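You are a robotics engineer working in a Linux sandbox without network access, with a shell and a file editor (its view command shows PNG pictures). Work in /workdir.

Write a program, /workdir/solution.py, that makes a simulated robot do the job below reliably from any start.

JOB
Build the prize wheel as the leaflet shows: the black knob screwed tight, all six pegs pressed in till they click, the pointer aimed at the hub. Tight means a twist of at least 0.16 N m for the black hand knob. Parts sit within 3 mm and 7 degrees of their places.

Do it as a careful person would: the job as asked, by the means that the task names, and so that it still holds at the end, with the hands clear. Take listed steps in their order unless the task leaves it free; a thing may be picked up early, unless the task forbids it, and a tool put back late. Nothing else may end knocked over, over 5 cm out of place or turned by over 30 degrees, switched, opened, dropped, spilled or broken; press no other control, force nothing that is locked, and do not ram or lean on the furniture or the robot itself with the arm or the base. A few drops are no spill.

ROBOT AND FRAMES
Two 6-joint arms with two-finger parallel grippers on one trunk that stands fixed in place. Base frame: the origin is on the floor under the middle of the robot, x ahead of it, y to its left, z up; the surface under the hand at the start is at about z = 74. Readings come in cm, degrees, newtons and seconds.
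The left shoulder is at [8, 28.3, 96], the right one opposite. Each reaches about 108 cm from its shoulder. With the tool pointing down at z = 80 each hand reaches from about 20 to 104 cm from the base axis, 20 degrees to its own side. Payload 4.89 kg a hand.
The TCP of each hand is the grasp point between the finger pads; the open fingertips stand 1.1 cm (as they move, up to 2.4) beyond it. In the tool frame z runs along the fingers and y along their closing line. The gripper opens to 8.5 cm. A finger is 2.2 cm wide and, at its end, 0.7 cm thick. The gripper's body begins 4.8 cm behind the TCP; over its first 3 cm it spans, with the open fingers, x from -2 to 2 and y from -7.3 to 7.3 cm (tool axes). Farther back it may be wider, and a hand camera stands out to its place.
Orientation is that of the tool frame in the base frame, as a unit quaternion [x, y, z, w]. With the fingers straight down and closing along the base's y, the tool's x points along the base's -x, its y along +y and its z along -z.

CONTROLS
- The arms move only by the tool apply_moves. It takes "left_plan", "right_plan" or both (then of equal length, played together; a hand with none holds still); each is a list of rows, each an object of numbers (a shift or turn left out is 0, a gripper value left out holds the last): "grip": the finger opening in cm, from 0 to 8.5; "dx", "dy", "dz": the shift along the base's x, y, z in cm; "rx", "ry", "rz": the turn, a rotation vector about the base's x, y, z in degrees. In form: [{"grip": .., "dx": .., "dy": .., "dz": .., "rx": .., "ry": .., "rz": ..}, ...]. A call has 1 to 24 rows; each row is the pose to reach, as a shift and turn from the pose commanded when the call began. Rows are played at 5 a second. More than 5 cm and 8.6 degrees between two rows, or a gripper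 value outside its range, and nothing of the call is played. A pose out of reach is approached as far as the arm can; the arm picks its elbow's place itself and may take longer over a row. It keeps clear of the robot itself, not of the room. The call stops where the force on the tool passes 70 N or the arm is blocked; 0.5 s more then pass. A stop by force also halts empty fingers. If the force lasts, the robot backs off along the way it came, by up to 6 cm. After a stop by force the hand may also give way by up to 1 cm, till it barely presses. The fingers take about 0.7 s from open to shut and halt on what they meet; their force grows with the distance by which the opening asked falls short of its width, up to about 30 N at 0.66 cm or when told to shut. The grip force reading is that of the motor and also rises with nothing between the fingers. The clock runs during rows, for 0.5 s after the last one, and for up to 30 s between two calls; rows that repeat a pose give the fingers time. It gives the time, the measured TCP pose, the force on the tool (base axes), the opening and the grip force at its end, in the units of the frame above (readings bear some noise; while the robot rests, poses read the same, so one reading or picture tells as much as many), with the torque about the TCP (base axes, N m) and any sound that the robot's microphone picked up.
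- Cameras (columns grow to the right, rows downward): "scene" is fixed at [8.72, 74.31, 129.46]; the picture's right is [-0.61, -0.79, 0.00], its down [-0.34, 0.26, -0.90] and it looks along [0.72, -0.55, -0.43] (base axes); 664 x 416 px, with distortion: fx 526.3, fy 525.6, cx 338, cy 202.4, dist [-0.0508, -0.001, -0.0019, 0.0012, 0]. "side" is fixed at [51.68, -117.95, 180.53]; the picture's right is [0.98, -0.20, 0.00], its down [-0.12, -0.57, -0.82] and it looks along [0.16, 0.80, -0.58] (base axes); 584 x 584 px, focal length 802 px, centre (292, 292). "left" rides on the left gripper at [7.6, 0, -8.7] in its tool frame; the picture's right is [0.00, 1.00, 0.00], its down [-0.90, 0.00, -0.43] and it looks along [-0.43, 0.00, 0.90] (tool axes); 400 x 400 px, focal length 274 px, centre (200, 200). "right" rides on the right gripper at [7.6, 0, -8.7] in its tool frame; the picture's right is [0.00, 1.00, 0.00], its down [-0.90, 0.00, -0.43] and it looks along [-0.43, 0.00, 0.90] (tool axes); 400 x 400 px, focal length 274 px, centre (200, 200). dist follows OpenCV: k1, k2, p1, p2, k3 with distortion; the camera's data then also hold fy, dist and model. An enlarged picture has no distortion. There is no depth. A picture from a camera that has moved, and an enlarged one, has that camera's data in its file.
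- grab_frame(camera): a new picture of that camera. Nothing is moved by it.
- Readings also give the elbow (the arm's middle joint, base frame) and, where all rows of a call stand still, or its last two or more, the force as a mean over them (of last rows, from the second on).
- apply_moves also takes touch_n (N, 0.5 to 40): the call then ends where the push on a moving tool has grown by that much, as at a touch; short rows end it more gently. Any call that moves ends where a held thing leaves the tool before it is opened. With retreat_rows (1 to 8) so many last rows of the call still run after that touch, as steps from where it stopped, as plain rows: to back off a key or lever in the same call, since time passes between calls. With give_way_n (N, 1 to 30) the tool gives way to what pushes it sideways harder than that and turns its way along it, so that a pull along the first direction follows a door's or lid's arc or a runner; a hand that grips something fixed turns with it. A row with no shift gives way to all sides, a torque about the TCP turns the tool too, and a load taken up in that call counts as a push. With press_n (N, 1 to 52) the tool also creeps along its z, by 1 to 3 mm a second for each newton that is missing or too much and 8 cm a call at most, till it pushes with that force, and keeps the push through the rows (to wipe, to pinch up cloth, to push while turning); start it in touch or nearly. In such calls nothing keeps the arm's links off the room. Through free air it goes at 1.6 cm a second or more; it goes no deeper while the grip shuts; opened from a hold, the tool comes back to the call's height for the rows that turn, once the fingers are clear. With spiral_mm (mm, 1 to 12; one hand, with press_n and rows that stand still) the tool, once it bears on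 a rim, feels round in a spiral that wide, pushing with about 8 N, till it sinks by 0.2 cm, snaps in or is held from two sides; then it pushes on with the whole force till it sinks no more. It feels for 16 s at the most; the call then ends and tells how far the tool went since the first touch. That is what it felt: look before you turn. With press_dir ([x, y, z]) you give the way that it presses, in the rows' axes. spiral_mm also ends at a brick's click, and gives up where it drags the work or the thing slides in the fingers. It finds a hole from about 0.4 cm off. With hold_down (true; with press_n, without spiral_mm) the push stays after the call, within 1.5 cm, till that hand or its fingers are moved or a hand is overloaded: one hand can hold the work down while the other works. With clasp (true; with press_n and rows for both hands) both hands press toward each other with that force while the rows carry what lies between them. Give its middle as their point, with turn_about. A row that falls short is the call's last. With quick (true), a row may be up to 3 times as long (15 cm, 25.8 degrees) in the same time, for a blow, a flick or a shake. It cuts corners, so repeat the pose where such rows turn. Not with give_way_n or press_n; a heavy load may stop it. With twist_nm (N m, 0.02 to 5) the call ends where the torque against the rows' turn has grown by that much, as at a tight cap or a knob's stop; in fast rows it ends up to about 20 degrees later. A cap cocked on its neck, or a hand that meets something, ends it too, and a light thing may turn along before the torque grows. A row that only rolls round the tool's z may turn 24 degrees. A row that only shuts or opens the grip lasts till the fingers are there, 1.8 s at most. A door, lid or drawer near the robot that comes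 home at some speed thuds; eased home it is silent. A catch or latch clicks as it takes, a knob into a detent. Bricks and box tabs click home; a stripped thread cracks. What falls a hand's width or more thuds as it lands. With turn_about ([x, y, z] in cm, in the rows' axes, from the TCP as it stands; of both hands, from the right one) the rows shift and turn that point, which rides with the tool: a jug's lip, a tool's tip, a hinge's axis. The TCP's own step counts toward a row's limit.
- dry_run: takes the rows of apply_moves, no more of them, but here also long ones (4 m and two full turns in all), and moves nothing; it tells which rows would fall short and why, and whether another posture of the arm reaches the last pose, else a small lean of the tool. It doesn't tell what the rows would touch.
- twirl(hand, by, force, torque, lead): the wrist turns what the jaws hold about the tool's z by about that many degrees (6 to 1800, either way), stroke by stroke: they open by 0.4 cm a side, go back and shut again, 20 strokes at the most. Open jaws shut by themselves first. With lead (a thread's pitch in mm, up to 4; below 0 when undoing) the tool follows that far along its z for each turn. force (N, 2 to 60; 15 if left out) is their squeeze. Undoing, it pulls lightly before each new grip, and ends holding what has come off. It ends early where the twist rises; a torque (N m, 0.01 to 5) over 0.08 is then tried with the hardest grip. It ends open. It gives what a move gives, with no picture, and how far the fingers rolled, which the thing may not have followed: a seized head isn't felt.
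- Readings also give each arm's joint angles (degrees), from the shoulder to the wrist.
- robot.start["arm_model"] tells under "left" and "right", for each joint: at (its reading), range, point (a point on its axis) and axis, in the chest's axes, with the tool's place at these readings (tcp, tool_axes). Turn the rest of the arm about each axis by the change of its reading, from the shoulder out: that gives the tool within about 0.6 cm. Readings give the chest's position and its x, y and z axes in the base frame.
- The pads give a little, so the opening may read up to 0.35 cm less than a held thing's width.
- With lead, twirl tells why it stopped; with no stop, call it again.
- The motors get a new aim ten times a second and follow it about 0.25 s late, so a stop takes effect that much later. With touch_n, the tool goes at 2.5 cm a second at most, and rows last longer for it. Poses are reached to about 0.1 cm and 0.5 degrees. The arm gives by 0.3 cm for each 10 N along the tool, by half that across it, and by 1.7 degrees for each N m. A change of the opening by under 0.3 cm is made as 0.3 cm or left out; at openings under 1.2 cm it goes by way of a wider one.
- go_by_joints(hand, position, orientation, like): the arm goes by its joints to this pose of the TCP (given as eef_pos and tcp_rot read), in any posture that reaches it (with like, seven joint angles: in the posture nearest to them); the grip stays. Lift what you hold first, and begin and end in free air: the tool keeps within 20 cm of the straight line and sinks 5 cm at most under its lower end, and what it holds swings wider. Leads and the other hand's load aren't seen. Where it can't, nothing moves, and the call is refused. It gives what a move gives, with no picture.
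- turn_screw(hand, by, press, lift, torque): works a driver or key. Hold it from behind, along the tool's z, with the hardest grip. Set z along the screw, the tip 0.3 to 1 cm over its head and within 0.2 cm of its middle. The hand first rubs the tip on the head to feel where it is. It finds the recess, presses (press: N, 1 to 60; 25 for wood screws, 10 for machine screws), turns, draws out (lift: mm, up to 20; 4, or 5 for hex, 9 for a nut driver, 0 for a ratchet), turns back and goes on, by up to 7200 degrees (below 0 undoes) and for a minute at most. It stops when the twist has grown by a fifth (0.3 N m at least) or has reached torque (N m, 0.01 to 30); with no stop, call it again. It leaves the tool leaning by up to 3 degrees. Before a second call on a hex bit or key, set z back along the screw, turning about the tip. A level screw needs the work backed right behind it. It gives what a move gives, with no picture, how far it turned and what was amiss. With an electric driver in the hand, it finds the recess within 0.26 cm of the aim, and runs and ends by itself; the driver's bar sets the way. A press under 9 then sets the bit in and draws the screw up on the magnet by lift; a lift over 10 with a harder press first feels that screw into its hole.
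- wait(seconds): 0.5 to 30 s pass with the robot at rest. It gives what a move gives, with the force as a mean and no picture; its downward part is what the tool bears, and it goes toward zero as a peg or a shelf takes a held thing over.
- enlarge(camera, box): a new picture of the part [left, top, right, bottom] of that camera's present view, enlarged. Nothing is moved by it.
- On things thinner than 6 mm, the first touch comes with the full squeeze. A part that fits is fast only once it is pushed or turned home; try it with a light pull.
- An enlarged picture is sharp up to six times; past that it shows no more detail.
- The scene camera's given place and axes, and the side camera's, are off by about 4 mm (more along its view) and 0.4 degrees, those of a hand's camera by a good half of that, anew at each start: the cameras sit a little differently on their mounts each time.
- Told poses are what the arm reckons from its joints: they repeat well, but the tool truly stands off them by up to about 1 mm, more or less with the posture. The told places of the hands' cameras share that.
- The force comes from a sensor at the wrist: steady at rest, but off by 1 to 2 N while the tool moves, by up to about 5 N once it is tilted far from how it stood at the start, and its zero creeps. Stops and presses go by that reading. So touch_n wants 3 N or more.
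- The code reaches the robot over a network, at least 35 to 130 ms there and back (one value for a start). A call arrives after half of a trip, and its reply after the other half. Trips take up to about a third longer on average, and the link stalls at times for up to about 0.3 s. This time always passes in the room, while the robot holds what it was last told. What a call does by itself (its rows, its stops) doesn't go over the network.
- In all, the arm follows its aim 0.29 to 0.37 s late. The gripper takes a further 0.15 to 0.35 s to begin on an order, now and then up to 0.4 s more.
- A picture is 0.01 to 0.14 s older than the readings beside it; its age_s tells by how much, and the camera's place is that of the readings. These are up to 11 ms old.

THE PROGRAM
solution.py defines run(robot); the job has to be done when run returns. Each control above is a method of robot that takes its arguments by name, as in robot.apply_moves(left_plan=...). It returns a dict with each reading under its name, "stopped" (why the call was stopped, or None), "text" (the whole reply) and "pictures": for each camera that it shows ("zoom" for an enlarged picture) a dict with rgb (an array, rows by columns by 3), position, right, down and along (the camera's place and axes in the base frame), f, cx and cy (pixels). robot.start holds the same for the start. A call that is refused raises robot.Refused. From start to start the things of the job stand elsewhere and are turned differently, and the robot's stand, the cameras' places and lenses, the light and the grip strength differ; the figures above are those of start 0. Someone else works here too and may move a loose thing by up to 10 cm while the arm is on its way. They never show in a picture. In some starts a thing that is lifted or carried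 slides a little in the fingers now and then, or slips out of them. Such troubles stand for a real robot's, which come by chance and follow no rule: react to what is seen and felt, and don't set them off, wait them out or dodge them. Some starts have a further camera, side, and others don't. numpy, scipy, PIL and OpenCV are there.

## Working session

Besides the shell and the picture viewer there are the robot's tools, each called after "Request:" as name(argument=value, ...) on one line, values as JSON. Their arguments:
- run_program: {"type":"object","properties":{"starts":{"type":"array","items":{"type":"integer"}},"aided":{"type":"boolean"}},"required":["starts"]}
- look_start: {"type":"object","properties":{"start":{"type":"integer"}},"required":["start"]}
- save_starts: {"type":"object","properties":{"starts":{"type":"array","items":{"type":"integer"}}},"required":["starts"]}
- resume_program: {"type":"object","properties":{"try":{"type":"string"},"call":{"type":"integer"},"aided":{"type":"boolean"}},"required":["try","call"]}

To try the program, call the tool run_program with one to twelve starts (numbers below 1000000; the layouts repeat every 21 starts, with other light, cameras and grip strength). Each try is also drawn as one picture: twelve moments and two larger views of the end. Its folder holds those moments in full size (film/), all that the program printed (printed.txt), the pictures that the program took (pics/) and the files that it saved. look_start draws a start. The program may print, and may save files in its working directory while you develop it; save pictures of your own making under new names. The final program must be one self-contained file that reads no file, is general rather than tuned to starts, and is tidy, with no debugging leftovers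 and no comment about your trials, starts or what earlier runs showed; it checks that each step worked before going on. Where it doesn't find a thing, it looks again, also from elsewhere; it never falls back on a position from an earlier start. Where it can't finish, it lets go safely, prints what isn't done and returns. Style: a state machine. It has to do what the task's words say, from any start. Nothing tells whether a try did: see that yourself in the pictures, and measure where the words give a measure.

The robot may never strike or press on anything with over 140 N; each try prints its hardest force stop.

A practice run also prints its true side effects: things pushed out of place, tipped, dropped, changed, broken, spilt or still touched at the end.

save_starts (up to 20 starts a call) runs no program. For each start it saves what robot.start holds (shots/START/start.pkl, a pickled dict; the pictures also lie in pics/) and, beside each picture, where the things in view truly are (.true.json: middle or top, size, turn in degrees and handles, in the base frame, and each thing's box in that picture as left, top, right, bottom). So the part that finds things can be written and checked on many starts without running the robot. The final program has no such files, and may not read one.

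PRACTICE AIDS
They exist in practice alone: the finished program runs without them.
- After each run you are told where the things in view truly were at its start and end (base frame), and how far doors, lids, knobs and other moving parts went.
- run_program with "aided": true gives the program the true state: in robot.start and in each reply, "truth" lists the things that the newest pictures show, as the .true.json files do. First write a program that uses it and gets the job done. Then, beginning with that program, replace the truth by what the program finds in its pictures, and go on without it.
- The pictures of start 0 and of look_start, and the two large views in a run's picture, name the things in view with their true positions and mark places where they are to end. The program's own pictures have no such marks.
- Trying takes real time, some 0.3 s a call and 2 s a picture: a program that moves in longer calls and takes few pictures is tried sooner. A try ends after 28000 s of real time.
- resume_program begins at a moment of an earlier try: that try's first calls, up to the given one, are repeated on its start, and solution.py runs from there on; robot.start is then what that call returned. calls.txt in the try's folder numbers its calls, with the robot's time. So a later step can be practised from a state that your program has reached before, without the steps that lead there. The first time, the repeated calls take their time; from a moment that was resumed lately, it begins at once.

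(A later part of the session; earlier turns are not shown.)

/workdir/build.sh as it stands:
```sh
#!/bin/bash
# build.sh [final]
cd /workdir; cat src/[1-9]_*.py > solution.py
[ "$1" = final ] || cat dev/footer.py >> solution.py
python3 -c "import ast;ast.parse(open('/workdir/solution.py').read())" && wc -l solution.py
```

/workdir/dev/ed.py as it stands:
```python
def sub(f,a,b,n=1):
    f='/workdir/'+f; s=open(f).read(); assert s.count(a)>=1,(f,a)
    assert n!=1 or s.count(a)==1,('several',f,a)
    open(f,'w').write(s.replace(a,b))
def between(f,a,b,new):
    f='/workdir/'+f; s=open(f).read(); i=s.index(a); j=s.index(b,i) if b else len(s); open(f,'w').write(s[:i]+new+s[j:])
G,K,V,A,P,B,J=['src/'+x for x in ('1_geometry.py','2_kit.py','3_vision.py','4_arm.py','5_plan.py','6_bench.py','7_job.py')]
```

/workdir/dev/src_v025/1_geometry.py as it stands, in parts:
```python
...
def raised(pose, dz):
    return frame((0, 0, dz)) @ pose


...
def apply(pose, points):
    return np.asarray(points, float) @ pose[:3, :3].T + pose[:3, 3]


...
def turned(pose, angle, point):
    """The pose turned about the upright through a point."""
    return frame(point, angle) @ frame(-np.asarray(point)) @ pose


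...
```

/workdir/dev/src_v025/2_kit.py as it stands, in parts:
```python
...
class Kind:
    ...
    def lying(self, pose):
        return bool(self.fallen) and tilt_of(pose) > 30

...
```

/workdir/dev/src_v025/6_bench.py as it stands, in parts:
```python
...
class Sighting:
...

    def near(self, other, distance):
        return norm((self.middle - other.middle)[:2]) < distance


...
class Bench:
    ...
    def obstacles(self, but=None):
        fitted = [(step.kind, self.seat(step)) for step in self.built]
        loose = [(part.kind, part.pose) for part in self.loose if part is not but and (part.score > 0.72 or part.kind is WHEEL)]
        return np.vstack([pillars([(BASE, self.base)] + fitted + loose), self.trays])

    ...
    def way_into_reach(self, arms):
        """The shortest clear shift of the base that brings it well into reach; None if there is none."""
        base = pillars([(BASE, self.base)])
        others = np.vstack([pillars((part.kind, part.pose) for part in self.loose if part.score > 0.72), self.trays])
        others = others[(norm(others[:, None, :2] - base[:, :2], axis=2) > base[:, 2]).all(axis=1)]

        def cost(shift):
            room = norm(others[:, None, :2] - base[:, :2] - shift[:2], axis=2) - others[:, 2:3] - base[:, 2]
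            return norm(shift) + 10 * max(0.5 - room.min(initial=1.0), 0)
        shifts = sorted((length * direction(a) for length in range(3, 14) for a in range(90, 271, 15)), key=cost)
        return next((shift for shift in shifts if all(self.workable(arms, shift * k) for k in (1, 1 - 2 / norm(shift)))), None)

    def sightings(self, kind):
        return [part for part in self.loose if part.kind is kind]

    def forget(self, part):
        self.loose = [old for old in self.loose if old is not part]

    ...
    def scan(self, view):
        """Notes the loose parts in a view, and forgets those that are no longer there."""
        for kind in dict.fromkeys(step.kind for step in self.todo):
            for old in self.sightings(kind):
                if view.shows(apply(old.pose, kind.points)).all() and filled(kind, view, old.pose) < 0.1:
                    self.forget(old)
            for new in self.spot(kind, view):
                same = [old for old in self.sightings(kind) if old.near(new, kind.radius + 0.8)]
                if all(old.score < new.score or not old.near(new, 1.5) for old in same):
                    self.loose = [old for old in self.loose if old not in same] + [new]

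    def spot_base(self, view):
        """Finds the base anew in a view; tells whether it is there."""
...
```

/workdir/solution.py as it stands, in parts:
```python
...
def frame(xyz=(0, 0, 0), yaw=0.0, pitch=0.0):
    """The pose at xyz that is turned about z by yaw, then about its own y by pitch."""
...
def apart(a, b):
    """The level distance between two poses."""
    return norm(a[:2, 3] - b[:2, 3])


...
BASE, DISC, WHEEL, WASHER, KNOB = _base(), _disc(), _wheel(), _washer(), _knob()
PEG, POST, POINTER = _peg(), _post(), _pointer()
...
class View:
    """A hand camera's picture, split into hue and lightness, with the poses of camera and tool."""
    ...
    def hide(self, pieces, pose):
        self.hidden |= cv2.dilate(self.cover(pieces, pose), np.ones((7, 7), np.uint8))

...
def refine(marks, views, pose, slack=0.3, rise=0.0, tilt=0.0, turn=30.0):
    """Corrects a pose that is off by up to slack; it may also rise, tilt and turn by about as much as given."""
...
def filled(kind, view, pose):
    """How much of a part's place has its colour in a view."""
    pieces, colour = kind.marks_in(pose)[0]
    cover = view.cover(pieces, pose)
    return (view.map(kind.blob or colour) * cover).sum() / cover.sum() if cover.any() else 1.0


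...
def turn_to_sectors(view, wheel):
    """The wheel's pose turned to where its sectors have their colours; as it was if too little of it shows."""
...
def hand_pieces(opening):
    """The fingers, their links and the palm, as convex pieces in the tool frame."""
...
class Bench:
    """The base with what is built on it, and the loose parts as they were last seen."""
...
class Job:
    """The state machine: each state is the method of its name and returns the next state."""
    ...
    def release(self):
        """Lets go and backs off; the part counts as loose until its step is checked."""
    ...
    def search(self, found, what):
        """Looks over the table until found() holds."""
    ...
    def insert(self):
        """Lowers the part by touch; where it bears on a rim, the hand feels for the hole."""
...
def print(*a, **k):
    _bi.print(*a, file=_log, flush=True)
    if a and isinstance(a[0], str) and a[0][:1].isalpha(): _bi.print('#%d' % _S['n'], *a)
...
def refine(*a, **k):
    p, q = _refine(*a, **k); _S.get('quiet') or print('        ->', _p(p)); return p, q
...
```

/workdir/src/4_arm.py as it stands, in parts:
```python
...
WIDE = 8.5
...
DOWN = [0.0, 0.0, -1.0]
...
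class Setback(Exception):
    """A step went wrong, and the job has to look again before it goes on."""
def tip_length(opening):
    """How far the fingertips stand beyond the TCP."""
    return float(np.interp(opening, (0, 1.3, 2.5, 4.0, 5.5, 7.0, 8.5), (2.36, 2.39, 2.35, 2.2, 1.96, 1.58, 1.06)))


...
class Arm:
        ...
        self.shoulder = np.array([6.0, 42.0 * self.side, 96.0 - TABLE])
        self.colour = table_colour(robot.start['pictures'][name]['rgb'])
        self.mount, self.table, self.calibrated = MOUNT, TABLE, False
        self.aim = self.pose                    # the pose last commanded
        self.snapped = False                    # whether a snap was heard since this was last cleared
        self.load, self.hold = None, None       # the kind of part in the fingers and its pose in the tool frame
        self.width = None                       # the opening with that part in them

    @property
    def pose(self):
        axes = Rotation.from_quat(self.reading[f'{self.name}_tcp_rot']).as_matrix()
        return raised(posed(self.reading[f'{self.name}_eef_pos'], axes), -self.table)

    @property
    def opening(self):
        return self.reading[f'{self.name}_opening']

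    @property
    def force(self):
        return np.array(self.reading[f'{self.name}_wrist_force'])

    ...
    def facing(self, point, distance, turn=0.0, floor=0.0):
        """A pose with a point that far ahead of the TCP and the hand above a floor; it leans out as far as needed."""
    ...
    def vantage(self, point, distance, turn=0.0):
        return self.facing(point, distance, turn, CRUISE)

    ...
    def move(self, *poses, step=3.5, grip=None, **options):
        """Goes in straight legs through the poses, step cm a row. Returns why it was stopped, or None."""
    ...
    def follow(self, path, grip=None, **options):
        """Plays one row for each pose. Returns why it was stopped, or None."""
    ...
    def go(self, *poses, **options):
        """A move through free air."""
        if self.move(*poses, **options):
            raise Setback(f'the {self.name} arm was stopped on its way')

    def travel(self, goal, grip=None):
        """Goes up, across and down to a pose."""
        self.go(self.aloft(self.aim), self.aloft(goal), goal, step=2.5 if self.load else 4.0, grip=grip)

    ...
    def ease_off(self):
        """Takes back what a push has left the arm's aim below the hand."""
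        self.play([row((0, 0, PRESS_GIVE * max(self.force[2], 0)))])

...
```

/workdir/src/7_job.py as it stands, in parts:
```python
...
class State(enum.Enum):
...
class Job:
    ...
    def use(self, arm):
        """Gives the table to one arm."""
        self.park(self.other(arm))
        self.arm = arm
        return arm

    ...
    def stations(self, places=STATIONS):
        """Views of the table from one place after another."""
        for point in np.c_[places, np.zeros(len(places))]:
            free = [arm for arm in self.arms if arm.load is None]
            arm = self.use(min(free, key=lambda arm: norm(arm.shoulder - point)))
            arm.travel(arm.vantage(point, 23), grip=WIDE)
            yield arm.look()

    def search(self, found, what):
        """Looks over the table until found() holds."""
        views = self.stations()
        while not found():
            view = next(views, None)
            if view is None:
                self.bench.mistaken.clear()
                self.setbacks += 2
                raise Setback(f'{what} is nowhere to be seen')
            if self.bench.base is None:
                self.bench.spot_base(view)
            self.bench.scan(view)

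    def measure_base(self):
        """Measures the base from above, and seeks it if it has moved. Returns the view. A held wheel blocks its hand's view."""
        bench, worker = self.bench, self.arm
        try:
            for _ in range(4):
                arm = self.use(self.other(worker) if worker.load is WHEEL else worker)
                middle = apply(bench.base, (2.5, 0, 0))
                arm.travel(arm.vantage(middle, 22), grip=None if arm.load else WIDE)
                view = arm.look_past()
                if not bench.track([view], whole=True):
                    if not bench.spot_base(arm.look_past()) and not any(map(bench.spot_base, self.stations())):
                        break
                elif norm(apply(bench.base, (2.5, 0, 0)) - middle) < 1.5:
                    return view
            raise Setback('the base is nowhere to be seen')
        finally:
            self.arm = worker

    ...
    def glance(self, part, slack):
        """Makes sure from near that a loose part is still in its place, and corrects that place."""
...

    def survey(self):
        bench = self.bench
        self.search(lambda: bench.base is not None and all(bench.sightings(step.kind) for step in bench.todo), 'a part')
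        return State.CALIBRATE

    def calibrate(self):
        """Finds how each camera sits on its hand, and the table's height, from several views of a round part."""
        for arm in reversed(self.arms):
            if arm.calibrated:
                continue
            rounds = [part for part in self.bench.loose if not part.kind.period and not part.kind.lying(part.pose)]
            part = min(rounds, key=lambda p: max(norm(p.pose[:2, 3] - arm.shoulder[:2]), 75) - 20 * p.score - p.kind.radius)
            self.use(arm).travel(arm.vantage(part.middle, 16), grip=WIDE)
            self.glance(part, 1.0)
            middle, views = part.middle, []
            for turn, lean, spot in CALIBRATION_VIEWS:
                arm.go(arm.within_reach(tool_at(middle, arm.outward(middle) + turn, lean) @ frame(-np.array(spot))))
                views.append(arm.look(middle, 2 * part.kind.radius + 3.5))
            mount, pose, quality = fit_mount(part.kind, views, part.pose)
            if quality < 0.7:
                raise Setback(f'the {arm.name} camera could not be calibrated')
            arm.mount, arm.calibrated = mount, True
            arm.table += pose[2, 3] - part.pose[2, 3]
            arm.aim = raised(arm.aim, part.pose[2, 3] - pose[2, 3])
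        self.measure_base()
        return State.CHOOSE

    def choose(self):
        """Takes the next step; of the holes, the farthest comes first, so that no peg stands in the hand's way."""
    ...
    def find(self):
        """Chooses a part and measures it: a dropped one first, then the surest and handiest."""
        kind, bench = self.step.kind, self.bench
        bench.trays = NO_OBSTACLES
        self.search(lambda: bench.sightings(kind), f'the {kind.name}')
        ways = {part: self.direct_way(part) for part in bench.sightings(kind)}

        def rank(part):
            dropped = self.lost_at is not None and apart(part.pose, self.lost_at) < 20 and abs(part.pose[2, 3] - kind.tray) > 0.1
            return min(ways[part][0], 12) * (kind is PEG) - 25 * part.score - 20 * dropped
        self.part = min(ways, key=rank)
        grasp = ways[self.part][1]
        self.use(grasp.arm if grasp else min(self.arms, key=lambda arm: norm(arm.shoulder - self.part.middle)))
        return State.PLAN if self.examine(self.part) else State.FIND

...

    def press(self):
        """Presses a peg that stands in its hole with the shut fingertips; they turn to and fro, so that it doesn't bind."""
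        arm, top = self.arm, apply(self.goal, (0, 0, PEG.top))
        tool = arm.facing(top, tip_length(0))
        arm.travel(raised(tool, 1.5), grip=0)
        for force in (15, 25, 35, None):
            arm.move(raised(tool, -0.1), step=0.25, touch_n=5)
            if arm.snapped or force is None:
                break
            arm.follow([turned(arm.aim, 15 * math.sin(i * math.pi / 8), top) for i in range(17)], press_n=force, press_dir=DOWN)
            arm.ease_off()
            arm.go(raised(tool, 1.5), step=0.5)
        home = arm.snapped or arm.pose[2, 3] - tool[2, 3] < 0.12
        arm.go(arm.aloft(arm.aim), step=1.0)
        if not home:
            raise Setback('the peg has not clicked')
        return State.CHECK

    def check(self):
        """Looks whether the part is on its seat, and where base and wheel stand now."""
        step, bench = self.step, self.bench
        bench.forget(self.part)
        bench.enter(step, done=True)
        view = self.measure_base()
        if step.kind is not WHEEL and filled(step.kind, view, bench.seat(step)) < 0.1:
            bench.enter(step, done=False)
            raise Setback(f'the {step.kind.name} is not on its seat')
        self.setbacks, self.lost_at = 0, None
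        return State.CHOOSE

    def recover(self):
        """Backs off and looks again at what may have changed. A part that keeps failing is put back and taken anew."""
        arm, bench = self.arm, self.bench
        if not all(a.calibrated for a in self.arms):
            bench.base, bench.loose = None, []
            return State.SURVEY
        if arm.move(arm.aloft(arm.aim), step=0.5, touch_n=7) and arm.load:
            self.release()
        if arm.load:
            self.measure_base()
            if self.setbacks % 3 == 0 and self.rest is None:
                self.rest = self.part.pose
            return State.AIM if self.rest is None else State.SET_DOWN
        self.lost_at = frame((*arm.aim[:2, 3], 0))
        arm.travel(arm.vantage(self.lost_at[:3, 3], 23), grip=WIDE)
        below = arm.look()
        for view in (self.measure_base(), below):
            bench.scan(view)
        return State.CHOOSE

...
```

```bash
cd /workdir; awk '/== press/,/== choose/' runs/029_start24/log.txt | grep -v "fit \|->" | cut -c1-170 | head -120
```

```text
== press peg  cpu 15
   #222 t538 l  [92.68 2.38 9.74 y-16.5 l15.0] F[-0.6 -0.6 -0.6] T[0.03, -0.11, 0.03] o0.00  
   #223 t541 l {'touch_n': 5} [92.67 2.37 8.14 y-16.5 l15.0] F[-0.6 -0.6 -0.3] T[0.04, -0.09, 0.04] o0.00  
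   #224 t545 l {'press_n': 15} [92.96 2.33 6.90 y-16.7 l15.9] F[ 6.8 -2.9 15. ] T[-0.06, -0.25, 0.03] o0.00  
   #225 t546 l  [92.71 2.35 6.90 y-16.5 l15.2] F[ 1.6 -1.8  3.9] T[0.0, -0.16, 0.03] o0.00  
   #226 t548 l  [92.59 2.49 9.41 y-16.6 l14.5] F[-0.8  0.  -0.9] T[-0.05, -0.15, -0.01] o0.00  
   #227 t550 l {'touch_n': 5} [92.55 2.48 8.15 y-16.6 l14.5] F[-0.7 -0.6 -0.4] T[0.03, -0.13, 0.03] o0.00  
   #228 t555 l {'press_n': 25} [92.72 2.41 6.26 y-16.1 l15.5] F[ 1.5  0.  24.5] T[0.09, -0.14, 0.0] o0.00  
   #229 t556 l  [92.68 2.37 6.30 y-16.1 l15.0] F[ 2.1 -1.   6.4] T[0.05, -0.08, 0.0] o0.00  
   #230 t558 l  [92.50 2.42 9.41 y-16.6 l14.3] F[-0.5 -0.6 -1.2] T[0.04, -0.12, 0.01] o0.00  
   #231 t561 l {'touch_n': 5} [92.52 2.41 8.09 y-16.7 l14.6] F[-0.6 -0.8  0.1] T[0.08, -0.11, 0.04] o0.00  
   #232 t565 l {'press_n': 35} [92.82 2.40 6.25 y-16.7 l15.5] F[-0.8  1.4 35.5] T[0.19, 0.02, -0.01] o0.00  
   #233 t566 l  [92.74 2.32 6.33 y-16.7 l15.0] F[ 3.3 -2.3  6.8] T[0.06, -0.26, 0.03] o0.00  
   #234 t568 l  [92.39 2.47 9.31 y-16.7 l14.3] F[-0.6 -0.4 -1. ] T[0.0, -0.13, 0.03] o0.00  
   #235 t570 l {'touch_n': 5} [92.61 2.45 8.12 y-16.7 l14.7] F[-0.9 -0.2 -0.3] T[-0.02, -0.14, 0.03] o0.00  
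   #236 t572 l  [92.60 2.43 12.79 y-16.7 l14.7] F[-0.6 -0.4 -1.3] T[-0.01, -0.16, 0.02] o0.00  
== check peg  cpu 15
   #237 t574 l  [84.98 4.26 21.87 y-16.6 l4.9] F[ 0.2 -0.1 -0.7] T[-0.02, -0.01, -0.02] o8.53  
== choose peg  cpu 15
== press peg  cpu 17
   #256 t606 l  [93.26 9.23 9.85 y-12.2 l10.2] F[-0.4 -0.1  0. ] T[-0.02, -0.07, 0.01] o0.00  
   #257 t608 l {'touch_n': 5} [93.25 9.23 8.22 y-12.2 l10.2] F[-0.4 -0.6 -0.1] T[0.06, -0.08, 0.03] o0.00  
   #258 t612 l {'press_n': 15} [93.33 9.19 7.44 y-12.5 l10.5] F[-1.6 -1.3 15.8] T[0.01, 0.03, 0.01] o0.00  
   #259 t614 l  [93.27 9.21 7.51 y-12.3 l10.3] F[-0.3 -1.   3.5] T[0.0, -0.07, 0.01] o0.00  
   #260 t616 l  [93.20 9.25 9.62 y-12.4 l9.5] F[-0.6 -0.3 -0.8] T[0.02, -0.12, -0.01] o0.00  
   #261 t618 l {'touch_n': 5} [93.26 9.30 8.13 y-12.4 l9.5] F[-0.3 -0.6  0. ] T[0.06, -0.06, 0.0] o0.00  
   #262 t622 l {'press_n': 25} [93.61 9.55 7.31 y-12.2 l10.6] F[ 3.8  4.9 25.9] T[0.11, -0.02, -0.02] o0.00  
   #263 t623 l  [93.32 9.26 7.47 y-12.2 l10.2] F[ 0.8 -1.5  6.8] T[0.06, -0.06, 0.01] o0.00  
   #264 t625 l  [93.12 9.18 9.37 y-12.2 l9.4] F[-0.4 -0.2 -0.9] T[0.0, -0.11, 0.0] o0.00  
   #265 t627 l {'touch_n': 5} [93.23 9.24 8.22 y-12.3 l9.7] F[-0.2 -0.4 -0.4] T[0.02, -0.07, 0.01] o0.00  
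   #266 t631 l {'press_n': 35} [93.72 9.48 7.25 y-12.3 l10.9] F[ 4.3  5.6 35.1] T[0.1, -0.05, -0.05] o0.00  
   #267 t632 l  [93.35 9.09 7.46 y-12.2 l10.2] F[ 2.1 -1.3  9.4] T[0.01, -0.07, 0.02] o0.00  
   #268 t634 l  [93.11 9.31 9.24 y-12.3 l9.4] F[-0.3 -0.7 -1.1] T[0.06, -0.1, 0.01] o0.00  
   #269 t636 l {'touch_n': 5} [93.21 9.30 8.17 y-12.2 l9.7] F[-0.5 -0.3 -0.3] T[-0.01, -0.1, 0.01] o0.00  
   #270 t638 l  [93.20 9.28 12.84 y-12.2 l9.7] F[-0.3 -0.5 -1. ] T[0.03, -0.09, -0.02] o0.00  
== check peg  cpu 17
   #271 t640 l  [84.98 4.23 21.84 y-16.5 l4.9] F[-0.4 -0.4 -1. ] T[0.02, -0.07, -0.01] o8.53  
== choose peg  cpu 17
== press peg  cpu 19
   #292 t677 r  [86.03 -1.31 9.83 y18.3 l-0.1] F[ 0.1 -0.2 -0.3] T[0.02, 0.01, 0.01] o0.00  
   #293 t679 r {'touch_n': 5} [86.06 -1.32 8.84 y18.3 l-0.1] F[0.4 0.2 1.1] T[-0.02, 0.05, 0.03] o0.00 STOP stopped in row 8 (right hand): touch 
   #294 t684 r {'press_n': 15} [86.18 -1.28 8.13 y18.2 l0.4] F[-0.3  0.2 15.1] T[-0.03, 0.03, 0.0] o0.00  ['heard: snap']
   #295 t685 r  [86.11 -1.28 8.19 y18.3 l0.1] F[1.1 0.2 3.1] T[0.1, 0.03, 0.0] o0.00  
   #296 t687 r  [85.90 -1.37 9.78 y18.3 l-0.5] F[ 0.2  0.1 -0.8] T[-0.02, 0.0, -0.01] o0.00  
   #297 t689 r {'touch_n': 5} [85.93 -1.32 8.22 y18.3 l-0.3] F[0.  0.4 2. ] T[-0.05, -0.04, 0.02] o0.00  
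   #298 t691 r  [85.94 -1.33 12.65 y18.3 l-0.4] F[ 0.   0.3 -0.7] T[-0.04, -0.02, -0.03] o0.00  
== check peg  cpu 19
   #299 t693 r  [83.23 2.24 21.63 y21.0 l9.9] F[-0.2  0.  -0.7] T[0.03, -0.04, -0.02] o8.53  
== choose peg  cpu 19
== press peg  cpu 21
   #321 t735 l  [87.88 13.49 9.85 y-10.4 l-0.1] F[ 0.  -0.1 -0.1] T[-0.02, -0.02, 0.0] o0.00  
   #322 t738 l {'touch_n': 5} [87.89 13.49 8.27 y-10.4 l-0.1] F[-0.4  0.  -0.7] T[-0.03, -0.06, -0.01] o0.00  
   #323 t742 l {'press_n': 15} [87.97 13.43 6.06 y-10.7 l0.3] F[-1.5 -0.7 15.3] T[-0.06, 0.08, -0.11] o0.00  
   #324 t743 l  [87.91 13.46 6.11 y-10.6 l0.1] F[ 0.3 -1.5  1.9] T[-0.02, -0.05, -0.02] o0.00  
   #325 t746 l  [87.80 13.58 9.79 y-10.1 l-0.2] F[-0.2 -0.4 -0.4] T[0.02, -0.04, -0.03] o0.00  
   #326 t748 l {'touch_n': 5} [87.81 13.53 8.25 y-10.1 l-0.1] F[-0.1 -0.6 -0.4] T[0.06, -0.02, -0.01] o0.00  
   #327 t752 l {'press_n': 25} [87.97 13.48 6.03 y-10.3 l0.4] F[-2.1  0.7 26.1] T[-0.09, 0.05, -0.18] o0.00  
   #328 t753 l  [87.83 13.50 6.11 y-9.8 l0.0] F[ 1.4 -0.6  3.5] T[0.0, -0.09, 0.01] o0.00  
   #329 t756 l  [87.80 13.52 9.76 y-10.0 l-0.6] F[-0.1 -0.8 -0.9] T[0.07, -0.04, -0.03] o0.00  
   #330 t758 l {'touch_n': 5} [87.82 13.54 8.19 y-10.0 l-0.7] F[-0.1 -0.4 -0.3] T[0.01, -0.03, 0.01] o0.00  
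   #331 t762 l {'press_n': 35} [88.04 13.45 6.01 y-10.7 l0.4] F[-3.1  0.  34.9] T[-0.15, 0.03, -0.24] o0.00  
   #332 t763 l  [87.93 13.51 6.10 y-10.2 l-0.1] F[ 1.1 -1.4  5. ] T[0.01, -0.17, 0.0] o0.00  
   #333 t766 l  [87.65 13.61 9.59 y-10.2 l-0.5] F[-0.4 -0.3 -0.8] T[-0.01, -0.07, -0.03] o0.00  
   #334 t768 l {'touch_n': 5} [87.77 13.52 8.21 y-10.2 l-0.5] F[-0.2 -0.4 -0.1] T[0.02, -0.05, -0.01] o0.00  
   #335 t770 l  [87.81 13.50 12.70 y-10.2 l-0.5] F[ 0.  -0.3 -0.8] T[0.02, -0.01, -0.01] o0.00  
== check peg  cpu 21
   #336 t772 l  [85.03 4.08 21.82 y-16.6 l4.6] F[ 0.1 -0.2 -0.9] T[-0.02, 0.0, -0.01] o8.48  
check: the peg is not on its seat
== recover peg  cpu 21
   #338 t774 l {'touch_n': 7} [85.03 4.11 21.82 y-16.6 l4.6] F[-0.2  0.1 -0.9] T[-0.06, -0.03, -0.01] o8.48  
   #339 t775 l  [85.00 4.08 22.98 y-16.6 l-0.3] F[-0.1  0.1 -0.7] T[-0.06, -0.01, -0.02] o8.48  
   #341 t776 l  [85.02 4.25 21.87 y-16.4 l4.7] F[-0.2 -0.5 -0.7] T[0.03, -0.05, 0.0] o8.48  
== choose peg  cpu 22
== press peg  cpu 49
   #445 t995 l  [87.70 13.47 9.83 y-10.3 l0.2] F[-0.3 -0.1 -1. ] T[-0.02, -0.03, 0.0] o0.00  
   #446 t997 l {'touch_n': 5} [87.75 13.46 8.90 y-10.3 l0.2] F[ 0.2 -0.3  0.3] T[-0.01, 0.02, 0.01] o0.00 STOP stopped in row 7 (left hand): touch 
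   #447 t1001 l {'press_n': 15} [87.80 13.39 8.19 y-10.4 l0.7] F[-0.9 -0.8 16. ] T[0.01, 0.02, -0.02] o0.00  ['heard: snap']
   #448 t1002 l  [87.73 13.43 8.25 y-10.3 l0.2] F[ 0.  -0.9  2.3] T[-0.06, 0.0, -0.01] o0.00  
   #449 t1004 l  [87.65 13.49 9.71 y-10.3 l-0.4] F[ 0.2  0.  -1.1] T[-0.01, 0.03, -0.01] o0.00  
   #450 t1006 l {'touch_n': 5} [87.70 13.49 8.31 y-10.3 l-0.4] F[0.3 0.6 0.5] T[-0.05, 0.01, 0.01] o0.00  
   #451 t1008 l  [87.67 13.47 12.75 y-10.3 l-0.4] F[-0.4 -0.1 -1.4] T[-0.01, -0.07, -0.02] o0.00  
== check peg  cpu 49
   #452 t1010 l  [84.96 4.19 21.88 y-16.7 l5.0] F[-0.4  0.1 -1.5] T[-0.04, -0.07, 0.01] o8.53  
== choose peg  cpu 49
== press peg  cpu 51
   #473 t1047 r  [80.30 2.94 9.82 y22.5 l0.2] F[0.1 0.7 0.1] T[-0.14, 0.0, 0.03] o0.00  
   #474 t1049 r {'touch_n': 5} [80.33 2.96 8.26 y22.5 l0.3] F[0.  0.5 0.1] T[-0.08, -0.02, 0.03] o0.00  
   #475 t1054 r {'press_n': 15} [80.43 2.93 6.00 y22.3 l0.9] F[-1.5 -1.7 15.1] T[-0.15, -0.12, -0.04] o0.00  
   #476 t1055 r  [80.36 2.99 6.06 y22.3 l0.4] F[1.4 0.8 2.4] T[-0.11, -0.04, 0.0] o0.00  
   #477 t1057 r  [80.17 2.95 9.77 y22.3 l-0.4] F[ 0.2  0.2 -0.9] T[-0.04, 0.01, 0.0] o0.00  
   #478 t1060 r {'touch_n': 5} [80.19 2.97 8.23 y22.3 l-0.4] F[ 0.4  0.7 -0.5] T[-0.1, 0.01, 0.0] o0.00  
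   #479 t1064 r {'press_n': 25} [80.41 3.03 5.99 y22.4 l0.6] F[-2.7 -2.1 24.8] T[-0.09, -0.25, -0.04] o0.00  
   #480 t1065 r  [80.34 3.07 6.06 y22.6 l-0.1] F[2.1 1.4 2.8] T[-0.12, -0.1, 0.02] o0.00  
   #481 t1067 r  [80.03 2.91 9.70 y22.5 l-0.6] F[ 0.3  0.8 -1.1] T[-0.11, -0.01, -0.01] o0.00  
   #482 t1070 r {'touch_n': 5} [80.29 2.94 8.22 y22.0 l-0.8] F[ 0.1  0.4 -0.4] T[-0.06, -0.02, 0.03] o0.00  
   #483 t1074 r {'press_n': 35} [80.51 2.99 5.96 y22.0 l0.6] F[-5.5 -2.2 35.2] T[-0.01, -0.34, -0.03] o0.00  
   #484 t1075 r  [80.34 2.96 6.04 y22.3 l-0.4] F[2.1 1.5 3.3] T[-0.06, -0.1, 0.04] o0.00  
   #485 t1078 r  [80.13 2.89 9.73 y22.7 l-0.6] F[ 0.2  0.3 -1.1] T[-0.03, -0.01, 0.02] o0.00  
   #486 t1080 r {'touch_n': 5} [80.22 2.93 8.16 y22.7 l-0.6] F[ 0.1  0.4 -0.4] T[-0.06, 0.0, 0.02] o0.00  
   #487 t1082 r  [80.23 2.89 12.70 y22.3 l-0.4] F[ 0.2  0.1 -0.9] T[-0.03, -0.01, 0.0] o0.00  
== check peg  cpu 51
   #488 t1084 r  [83.28 2.20 21.60 y21.0 l9.7] F[-0.1  0.4 -1.2] T[-0.04, -0.06, 0.0] o8.53  
check: the peg is not on its seat
== recover peg  cpu 51
   #490 t1085 r {'touch_n': 7} [83.27 2.21 21.59 y21.0 l9.7] F[-0.3  0.1 -1.1] T[0.0, -0.08, 0.0] o8.53  
   #491 t1087 r  [81.36 1.51 22.89 y21.1 l4.9] F[ 0.   0.2 -0.9] T[-0.01, -0.02, 0.01] o8.53  
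   #493 t1088 r  [83.26 2.10 21.65 y21.0 l9.8] F[-0.4  0.5 -0.8] T[-0.07, -0.09, 0.01] o8.53  
== choose peg  cpu 52
== press peg  cpu 54
   #517 t1142 l  [80.59 2.71 9.79 y-18.8 l0.3] F[ 0.   0.3 -1. ] T[-0.08, 0.01, 0.0] o0.00  
   #518 t1144 l {'touch_n': 5} [80.58 2.74 8.90 y-18.8 l0.2] F[-0.5  0.  -0.2] T[-0.04, -0.08, 0.01] o0.00 STOP stopped in row 7 (left hand): touch 
   #519 t1148 l {'press_n': 15} [80.67 2.67 8.19 y-18.9 l0.5] F[-0.2  0.3 14.5] T[-0.02, 0.07, -0.01] o0.00  ['heard: snap']
   #520 t1150 l  [80.63 2.70 8.26 y-18.8 l0.1] F[ 0.5 -0.1  3.4] T[-0.08, -0.03, 0.0] o0.00  
   #521 t1151 l  [80.48 2.72 9.70 y-18.5 l-0.3] F[-0.4 -0.1 -1.7] T[0.0, -0.05, -0.01] o0.00  
   #522 t1154 l {'touch_n': 5} [80.47 2.72 8.28 y-18.5 l-0.1] F[-0.5 -0.2  1.4] T[-0.03, 0.0, 0.0] o0.00  
   #523 t1156 l  [80.48 2.73 12.65 y-18.5 l-0.3] F[-0.2  0.  -1.6] T[-0.02, -0.02, -0.02] o0.00  
== check peg  cpu 54
   #524 t1157 l  [84.99 4.10 21.86 y-16.6 l4.6] F[ 0.   0.2 -1.8] T[-0.07, -0.01, -0.01] o8.53  
== choose peg  cpu 54
== press peg  cpu 58
```

```bash
cd /workdir; grep -n "^   #\|^==\|gap" runs/029_start24/log.txt | awk '/#213 /,/#223 /' | cut -c1-170; grep -n "^   #\|^==\|gap" runs/029_start24/log.txt | awk '/#314 /,/#322 /' | cut -c1-170;  grep -n "^   #\|^==\|gap" runs/027_start22/log.txt | awk '/#268 /,/#275 /' | cut -c1-170; ls runs/029_start24/film | head -20
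```

```text
298:   #213 t521 l  [75.52 -22.67 4.46 y-45.1 l15.0] F[-1.1 -0.6 -0.5] T[0.02, -0.17, 0.05] o1.24  
299:   #214 t523 l  [75.53 -22.66 6.09 y-45.1 l15.0] F[-0.8  0.1 -0.9] T[-0.07, -0.14, 0.02] o1.24  
300:== aim peg  cpu 15
301:   #215 t528 l  [91.73 2.69 14.17 y-17.6 l15.3] F[-0.7 -0.8 -0.6] T[0.06, -0.15, 0.04] o1.24  
302:   #216 t530 l  [91.71 2.65 10.86 y-17.4 l15.3] F[-1.  -0.9 -0.2] T[0.08, -0.15, 0.06] o1.24  
306:== insert peg  cpu 15
307:   #218 t531 l  [92.76 2.35 8.65 y-17.5 l15.3] F[-1.1 -0.1 -0.1] T[-0.02, -0.17, 0.03] o1.24  
308:   #219 t534 l {'touch_n': 5} [92.78 2.36 7.16 y-17.4 l15.1] F[-0.4 -0.5  1. ] T[-0.01, -0.18, 0.03] o1.24 STOP stopped in row 9 (left hand): touch 
309:      gap 0.45
310:   #220 t535 l  [92.76 2.36 7.12 y-17.4 l15.1] F[-0.4 -0.4 -0.4] T[0.01, -0.09, 0.02] o1.84  
311:   #221 t537 l  [92.77 2.37 9.65 y-17.4 l15.1] F[-0.9 -0.5 -1. ] T[0.01, -0.17, 0.01] o1.84  
312:== press peg  cpu 15
313:   #222 t538 l  [92.68 2.38 9.74 y-16.5 l15.0] F[-0.6 -0.6 -0.6] T[0.03, -0.11, 0.03] o0.00  
314:   #223 t541 l {'touch_n': 5} [92.67 2.37 8.14 y-16.5 l15.0] F[-0.6 -0.6 -0.3] T[0.04, -0.09, 0.04] o0.00  
454:   #314 t724 l  [86.13 9.84 14.03 y-10.3 l-0.4] F[-0.1 -0.3 -0.5] T[0.01, -0.04, -0.02] o1.28  
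455:   #315 t726 l  [87.99 13.37 10.54 y-7.8 l-0.3] F[-0.2 -0.2 -0.7] T[0.0, -0.04, -0.01] o1.28  
459:== insert peg  cpu 21
460:   #317 t728 l  [87.90 13.52 8.45 y-7.8 l-0.3] F[ 0.  -0.5  0.3] T[0.03, -0.01, 0.0] o1.28  
461:   #318 t730 l {'touch_n': 5} [87.93 13.48 7.03 y-7.8 l-0.3] F[ 0.3 -0.7  1.2] T[0.03, 0.01, 0.0] o1.28 STOP stopped in row 9 (left hand): touch 
462:      gap 0.45
463:   #319 t732 l  [87.93 13.48 7.05 y-7.8 l-0.3] F[ 0.  -0.3 -0.4] T[0.01, -0.01, 0.0] o1.88  
464:   #320 t734 l  [87.91 13.47 9.51 y-7.8 l-0.3] F[-0.3 -0.2 -0.6] T[-0.02, -0.05, -0.02] o1.88  
465:== press peg  cpu 21
466:   #321 t735 l  [87.88 13.49 9.85 y-10.4 l-0.1] F[ 0.  -0.1 -0.1] T[-0.02, -0.02, 0.0] o0.00  
467:   #322 t738 l {'touch_n': 5} [87.89 13.49 8.27 y-10.4 l-0.1] F[-0.4  0.  -0.7] T[-0.03, -0.06, -0.01] o0.00  
401:   #268 t588 l  [86.75 7.44 10.65 y-20.9 l0.2] F[0.2 0.6 0.2] T[-0.1, 0.04, 0.0] o1.29  
405:== insert peg  cpu 23
406:   #270 t590 l  [86.69 7.39 8.54 y-20.4 l0.2] F[ 0.1  0.4 -0.4] T[-0.05, 0.03, 0.0] o1.29  
407:   #271 t592 l {'touch_n': 5} [86.67 7.46 7.10 y-20.4 l0.2] F[-0.2  1.3  1.1] T[-0.15, 0.0, -0.01] o1.29 STOP stopped in row 9 (left hand): touch 
408:      gap 0.45
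410:   #272 t594 l  [86.67 7.45 7.03 y-20.4 l0.2] F[ 0.   0.8 -0.1] T[-0.14, 0.01, 0.0] o1.89  
411:   #273 t595 l  [86.67 7.46 9.52 y-20.4 l0.2] F[ 0.2  0.5 -1. ] T[-0.08, 0.03, -0.02] o1.89  
412:== press peg  cpu 23
413:   #274 t597 l  [86.69 7.46 9.86 y-14.6 l-0.3] F[-0.5  0.6 -0.6] T[-0.1, -0.06, 0.01] o0.00  
414:   #275 t599 l {'touch_n': 5} [86.75 7.42 8.89 y-14.6 l-0.3] F[-0.6  0.7  1.1] T[-0.1, -0.05, 0.0] o0.00 STOP stopped in row 7 (left hand): touch 
00_0s.png
01_56s.png
02_94s.png
03_152s.png
04_219s.png
05_342s.png
06_487s.png
07_709s.png
08_834s.png
09_1028s.png
10_1202s.png
11_1426s.png
```

View /workdir/runs/029_start24/film.png

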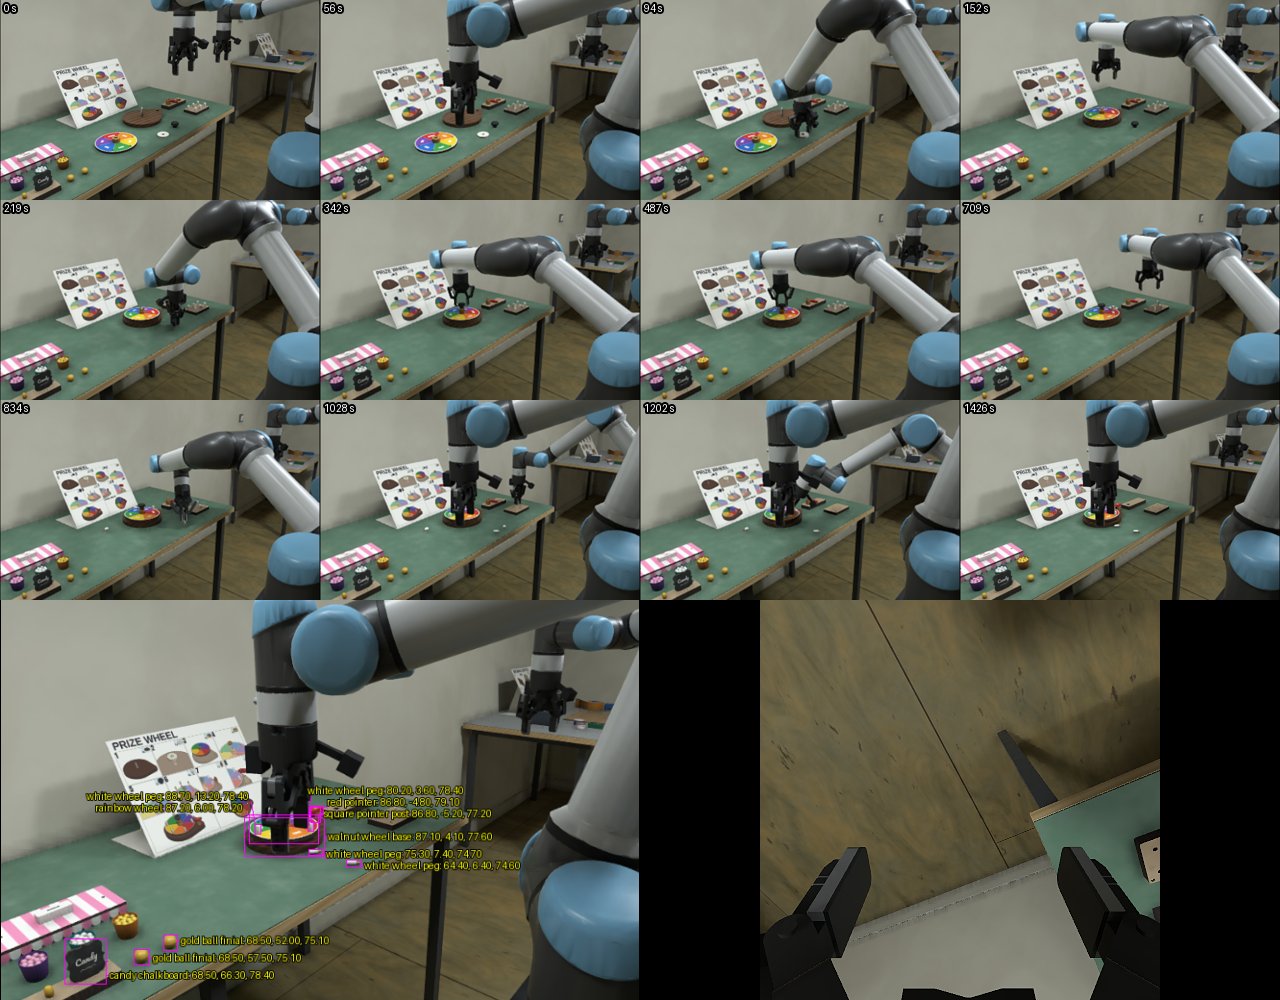

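```bash
cd /workdir; ./build.sh final; cat dev/load.py; cat > dev/t28.py <<'EOF'
import sys,re,glob,pickle; sys.path.insert(0,'/workdir'); sys.path.insert(0,'/workdir/dev')
from solution import *
import solution as S
KINDS={k.name:k for k in (BASE,DISC,WHEEL,WASHER,KNOB,PEG,POST,POINTER)}
def view(d,n):
    raw,op,load,hold=pickle.load(open('%s/v%04d.pkl'%(d,n),'rb')); v=View(*raw); v.hide(hand_pieces(op),v.tool); return v
def pose(l):
    x=[float(a) for a in re.search(r'\[(\S+) (\S+) (\S+) y(\S+)',l).groups()]; return frame(x[:3],x[3])
rows=[]
for f in sorted(glob.glob('/workdir/runs/02[0-8]*/log.txt')):
    d=f[:-8]; L=open(f).read().split('\n'); done={}
    if any('not on its seat' in l for l in L): continue
    for i,l in enumerate(L):
        if not l.startswith('== check'): continue
        kind=l.split()[2]; done[kind]=done.get(kind,0)+1
        j=i+1
        while not L[j].startswith('=='): j+=1
        blk=L[i:j]; w=[k for k,x in enumerate(blk) if ' painted ' in x]; b=[k for k,x in enumerate(blk) if ' off_cloth ' in x]
        if not b: continue
        n=int(re.search(r'v(\d+)',blk[b[-1]])[1]); base=pose(blk[b[-2]+1]); v=view(d,n)
        B=Bench(); B.base=base
        if w: B.wheel=turn_to_sectors(v,pose(blk[w[-1]+1]))
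        res={}
        for st in B.todo:
            if st.kind is WHEEL or st.kind is PEG and not w: continue
            seat=B.seat(st); p,q=refine(st.kind.marks,[v],seat,0.3,turn=0)
            res.setdefault(st.kind.name,[]).append((filled(st.kind,v,seat),q,apart(p,seat)))
        order=['disc','washer','knob','peg','post','pointer']
        if kind=='peg':
            r=sorted(res['peg'],reverse=True)
            rows+=[('peg',k<done['peg'],*x,d[-12:],n) for k,x in enumerate(r)]
        elif kind!='wheel': rows.append((kind,True,*res[kind][0],d[-12:],n))
        nxt={'wheel':'washer','washer':'knob','post':'pointer'}.get(kind) or ('post' if kind=='peg' else None)
        if nxt: rows.append((nxt,False,*res[nxt][0],d[-12:],n))
for k in ['disc','washer','knob','peg','post','pointer']:
    for t in (True,False):
        a=np.array([r[2:5] for r in rows if r[0]==k and r[1]==t])
        if len(a): print(k,t,len(a),'filled',np.percentile(a[:,0],[0,5,50,95,100]).round(2),'q',np.percentile(a[:,1],[0,5,50,95,100]).round(2),'off',np.percentile(a[:,2],[50,95,100]).round(2))
pickle.dump(rows,open('/tmp/rows.pkl','wb'))
EOF
time python3 dev/t28.py
```

```text
1694 solution.py
import pickle, glob, sys
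exec(''.join(open(f).read() for f in sorted(glob.glob('/workdir/src/[1-9]_*.py'))))
np.set_printoptions(precision=2,suppress=True,linewidth=200)
KINDS={k.name:k for k in (BASE,DISC,WHEEL,WASHER,KNOB,PEG,POST,POINTER)}
def load(run,n):
    if isinstance(run,int): run=(run,'*')
    raw,opening,name,hold=pickle.load(open(glob.glob('/workdir/runs/%03d_start%s/v%04d.pkl'%(*run,n))[0],'rb'))
    v=View(*raw); v.hide(hand_pieces(opening),v.tool); v.rgb=raw[0]['rgb']; v.load=KINDS.get(name); v.hold=hold; v.n=n; v.opening=opening
    return v
def show(ims,cols=4,size=400):
    out=[]
    for im in ims:
        if im.ndim==2: im=np.dstack([np.uint8(np.clip(im,0,1)*255)]*3)
        out.append(cv2.resize(im,(size,size),interpolation=cv2.INTER_CUBIC))
    while len(out)%cols: out.append(np.zeros_like(out[0]))
    cv2.imwrite('/workdir/dev/a.png',np.vstack([np.hstack(out[i:i+cols]) for i in range(0,len(out),cols)])[...,::-1])
def pic(v): return np.uint8(255*(v.rgb/255.)**.75)
def P(pose): return '[%.2f %.2f %.2f y%.1f t%.1f]' % (*pose[:3, 3], yaw_of(pose), tilt_of(pose))
def draw(v,pieces,pose,im=None,col=(255,0,255)):
    im=pic(v).copy() if im is None else im
    for p in outline(v,pieces,inv(v.eye)@pose)[1]: cv2.circle(im,tuple(np.int32(p)),1,col,-1)
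    return im
disc True 30 filled [0.94 0.95 0.96 0.97 0.97] q [1. 1. 1. 1. 1.] off [0.08 0.13 0.16]
washer True 30 filled [0.57 0.63 0.68 0.72 0.73] q [0.82 0.83 1.   1.   1.  ] off [0.06 0.1  0.11]
washer False 30 filled [0.03 0.04 0.07 0.13 0.14] q [0.05 0.06 0.13 0.22 0.26] off [0.57 0.74 0.83]
knob True 24 filled [0.79 0.81 0.84 0.86 0.86] q [0.6  0.76 0.92 1.   1.  ] off [0.04 0.07 0.11]
knob False 30 filled [0.   0.04 0.09 0.14 0.14] q [0.02 0.05 0.11 0.2  0.29] off [0.83 1.3  1.66]
peg True 498 filled [0.4  0.52 0.63 0.73 0.79] q [0.32 0.45 0.6  0.7  0.8 ] off [0.05 0.68 0.97]
peg False 360 filled [0.   0.   0.   0.16 0.21] q [0.   0.   0.   0.21 0.3 ] off [0.47 0.86 1.03]
post True 21 filled [0.71 0.73 0.95 0.99 0.99] q [0.9  0.93 1.   1.   1.  ] off [0.06 0.12 0.17]
post False 143 filled [0.   0.   0.07 0.15 0.19] q [0.   0.   0.07 0.22 0.36] off [0.55 1.76 1.79]
pointer True 20 filled [0.71 0.77 0.81 0.85 0.87] q [0.9  0.92 0.97 1.   1.  ] off [0.11 0.3  0.34]
pointer False 21 filled [0.   0.   0.   0.03 0.03] q [0.   0.   0.   0.04 0.06] off [0.29 0.55 0.82]
real	2m4.357s
user	2m3.877s
sys	0m0.240s
```

```bash
cd /workdir; python3 - <<'EOF'
import sys; sys.path.insert(0,'dev')
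from ed import *
sub(J,"filled(step.kind, view, bench.seat(step)) < 0.1:","filled(step.kind, view, bench.seat(step)) < 0.25:")
between(J,'''    def press(self):''','''    def check(self):''','''    def press(self):
        """Presses a peg that stands in its hole with the shut fingertips; they turn to and fro, so that it doesn't bind."""
        arm, top = self.arm, apply(self.goal, (0, 0, PEG.top))
        tool = arm.facing(top, tip_length(0))
        arm.travel(raised(tool, 1.5), grip=0)
        for force in (15, 25, 35):
            if not arm.move(raised(tool, -0.4), step=0.25, touch_n=5):
                raise Setback('the peg has fallen out of its hole')
            if abs(arm.pose[2, 3] - tool[2, 3]) < 0.12:
                return State.CHECK
            arm.follow([turned(arm.aim, 15 * math.sin(i * math.pi / 8), top) for i in range(17)], press_n=force, press_dir=DOWN)
            arm.ease_off()
            arm.go(raised(tool, 1.5), step=0.5)
            if arm.snapped:
                return State.CHECK
        raise Setback('the peg has not clicked')

''')
# sure sightings
sub(B,'''    def near(self, other, distance):''','''    @property
    def sure(self):
        return self.score > 0.72 or self.kind is WHEEL

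    def near(self, other, distance):''')
sub(B,"if part is not but and (part.score > 0.72 or part.kind is WHEEL)]","if part is not but and part.sure]")
sub(B,"for part in self.loose if part.score > 0.72), self.trays])","for part in self.loose if part.sure), self.trays])")
sub(B,'''        """Notes the loose parts in a view, and forgets those that are no longer there."""
''','''        """Notes the loose parts in a view, and forgets those that are no longer there."""
        if self.base is None:
            self.spot_base(view)
''')
between(J,'''    def search(self, found, what):''','''    def measure_base(self):''','''    def search(self, found):
        """Looks over the table until found() holds; tells whether it came to that."""
        views = self.stations()
        while not found():
            view = next(views, None)
            if view is None:
                return False
            self.bench.scan(view)
        return True

''')
between(J,'''    def survey(self):''','''            middle, views = part.middle, []''','''    def survey(self):
        """Looks till the base and a part of each kind are seen well. What stays unsure is sought again in its turn."""
        bench = self.bench
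        self.search(lambda: bench.base is not None and all(any(part.sure for part in bench.sightings(step.kind)) for step in bench.todo))
        if bench.base is None or not bench.rounds():
            bench.mistaken.clear()
            raise Setback('the kit is nowhere to be seen')
        return State.CALIBRATE

    def calibrate(self):
        """Finds how each camera sits on its hand, and the table's height, from several views of a round part."""
        bench = self.bench
        for arm in reversed(self.arms):
            if arm.calibrated:
                continue
            part = min(bench.rounds(), key=lambda p: (not p.sure, max(norm(p.middle - arm.shoulder), 78) - 20 * p.score - p.kind.radius))
            bench.mistaken.append(part)
            self.use(arm).travel(arm.vantage(part.middle, 16), grip=WIDE)
            self.glance(part, 1.0)
''')
sub(J,'''            if quality < 0.7:
                raise''','''            if quality < 0.7:
                bench.forget(part)
                raise''')
sub(J,'''        self.measure_base()
        return State.CHOOSE

    def choose''','''        bench.mistaken.clear()
        self.measure_base()
        return State.CHOOSE

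    def choose''')
sub(J,'''        self.search(lambda: bench.sightings(kind), f'the {kind.name}')
''','''        if not self.search(lambda: bench.sightings(kind)):
            bench.mistaken.clear()
            self.setbacks += 2
            raise Setback(f'the {kind.name} is nowhere to be seen')
''')
sub(J,'''            bench.base, bench.loose = None, []
            return State.SURVEY''','''            return State.SURVEY''')
sub(B,'''    def forget(self, part):''','''    def rounds(self):
        """The loose parts that look the same from all sides."""
        return [part for part in self.loose if not part.kind.period and not part.kind.lying(part.pose)]

    def forget(self, part):''')
EOF
./build.sh; grep -n "def calibrate" -A28 src/7_job.py
```

```text
1808 solution.py
196:    def calibrate(self):
197-        """Finds how each camera sits on its hand, and the table's height, from several views of a round part."""
198-        bench = self.bench
199-        for arm in reversed(self.arms):
200-            if arm.calibrated:
201-                continue
202-            part = min(bench.rounds(), key=lambda p: (not p.sure, max(norm(p.middle - arm.shoulder), 78) - 20 * p.score - p.kind.radius))
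203-            bench.mistaken.append(part)
204-            self.use(arm).travel(arm.vantage(part.middle, 16), grip=WIDE)
205-            self.glance(part, 1.0)
206-            middle, views = part.middle, []
207-            for turn, lean, spot in CALIBRATION_VIEWS:
208-                arm.go(arm.within_reach(tool_at(middle, arm.outward(middle) + turn, lean) @ frame(-np.array(spot))))
209-                views.append(arm.look(middle, 2 * part.kind.radius + 3.5))
210-            mount, pose, quality = fit_mount(part.kind, views, part.pose)
211-            if quality < 0.7:
212-                bench.forget(part)
213-                raise Setback(f'the {arm.name} camera could not be calibrated')
214-            arm.mount, arm.calibrated = mount, True
215-            arm.table += pose[2, 3] - part.pose[2, 3]
216-            arm.aim = raised(arm.aim, part.pose[2, 3] - pose[2, 3])
217-        bench.mistaken.clear()
218-        self.measure_base()
219-        return State.CHOOSE
220-
221-    def choose(self):
222-        """Takes the next step; of the holes, the farthest comes first, so that no peg stands in the hand's way."""
223-        todo = self.bench.todo
224-        if not todo:
```

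```bash
cd /workdir; python3 - <<'EOF'
import sys; sys.path.insert(0,'dev')
from ed import *
sub(J,"if not arm.move(raised(tool, -0.4), step=0.25, touch_n=5):","if not arm.move(raised(tool, -0.6), step=0.25, touch_n=5):")
sub(J,"if abs(arm.pose[2, 3] - tool[2, 3]) < 0.12:","if arm.pose[2, 3] - tool[2, 3] < 0.1:")
EOF
cat > dev/exp_press.py <<'EOF'

# ---- experiment: force the press state after a weak push
_click0 = Job.click
def _clickX(self):
    if not self.arm.snapped:
        self.arm.press(7, rows=8); self.release(); return State.CHECK if self.arm.snapped else State.PRESS
    return _click0(self)
Job.click = _clickX
EOF
./build.sh; cat dev/exp_press.py >> solution.py
```

```text
1808 solution.py
```

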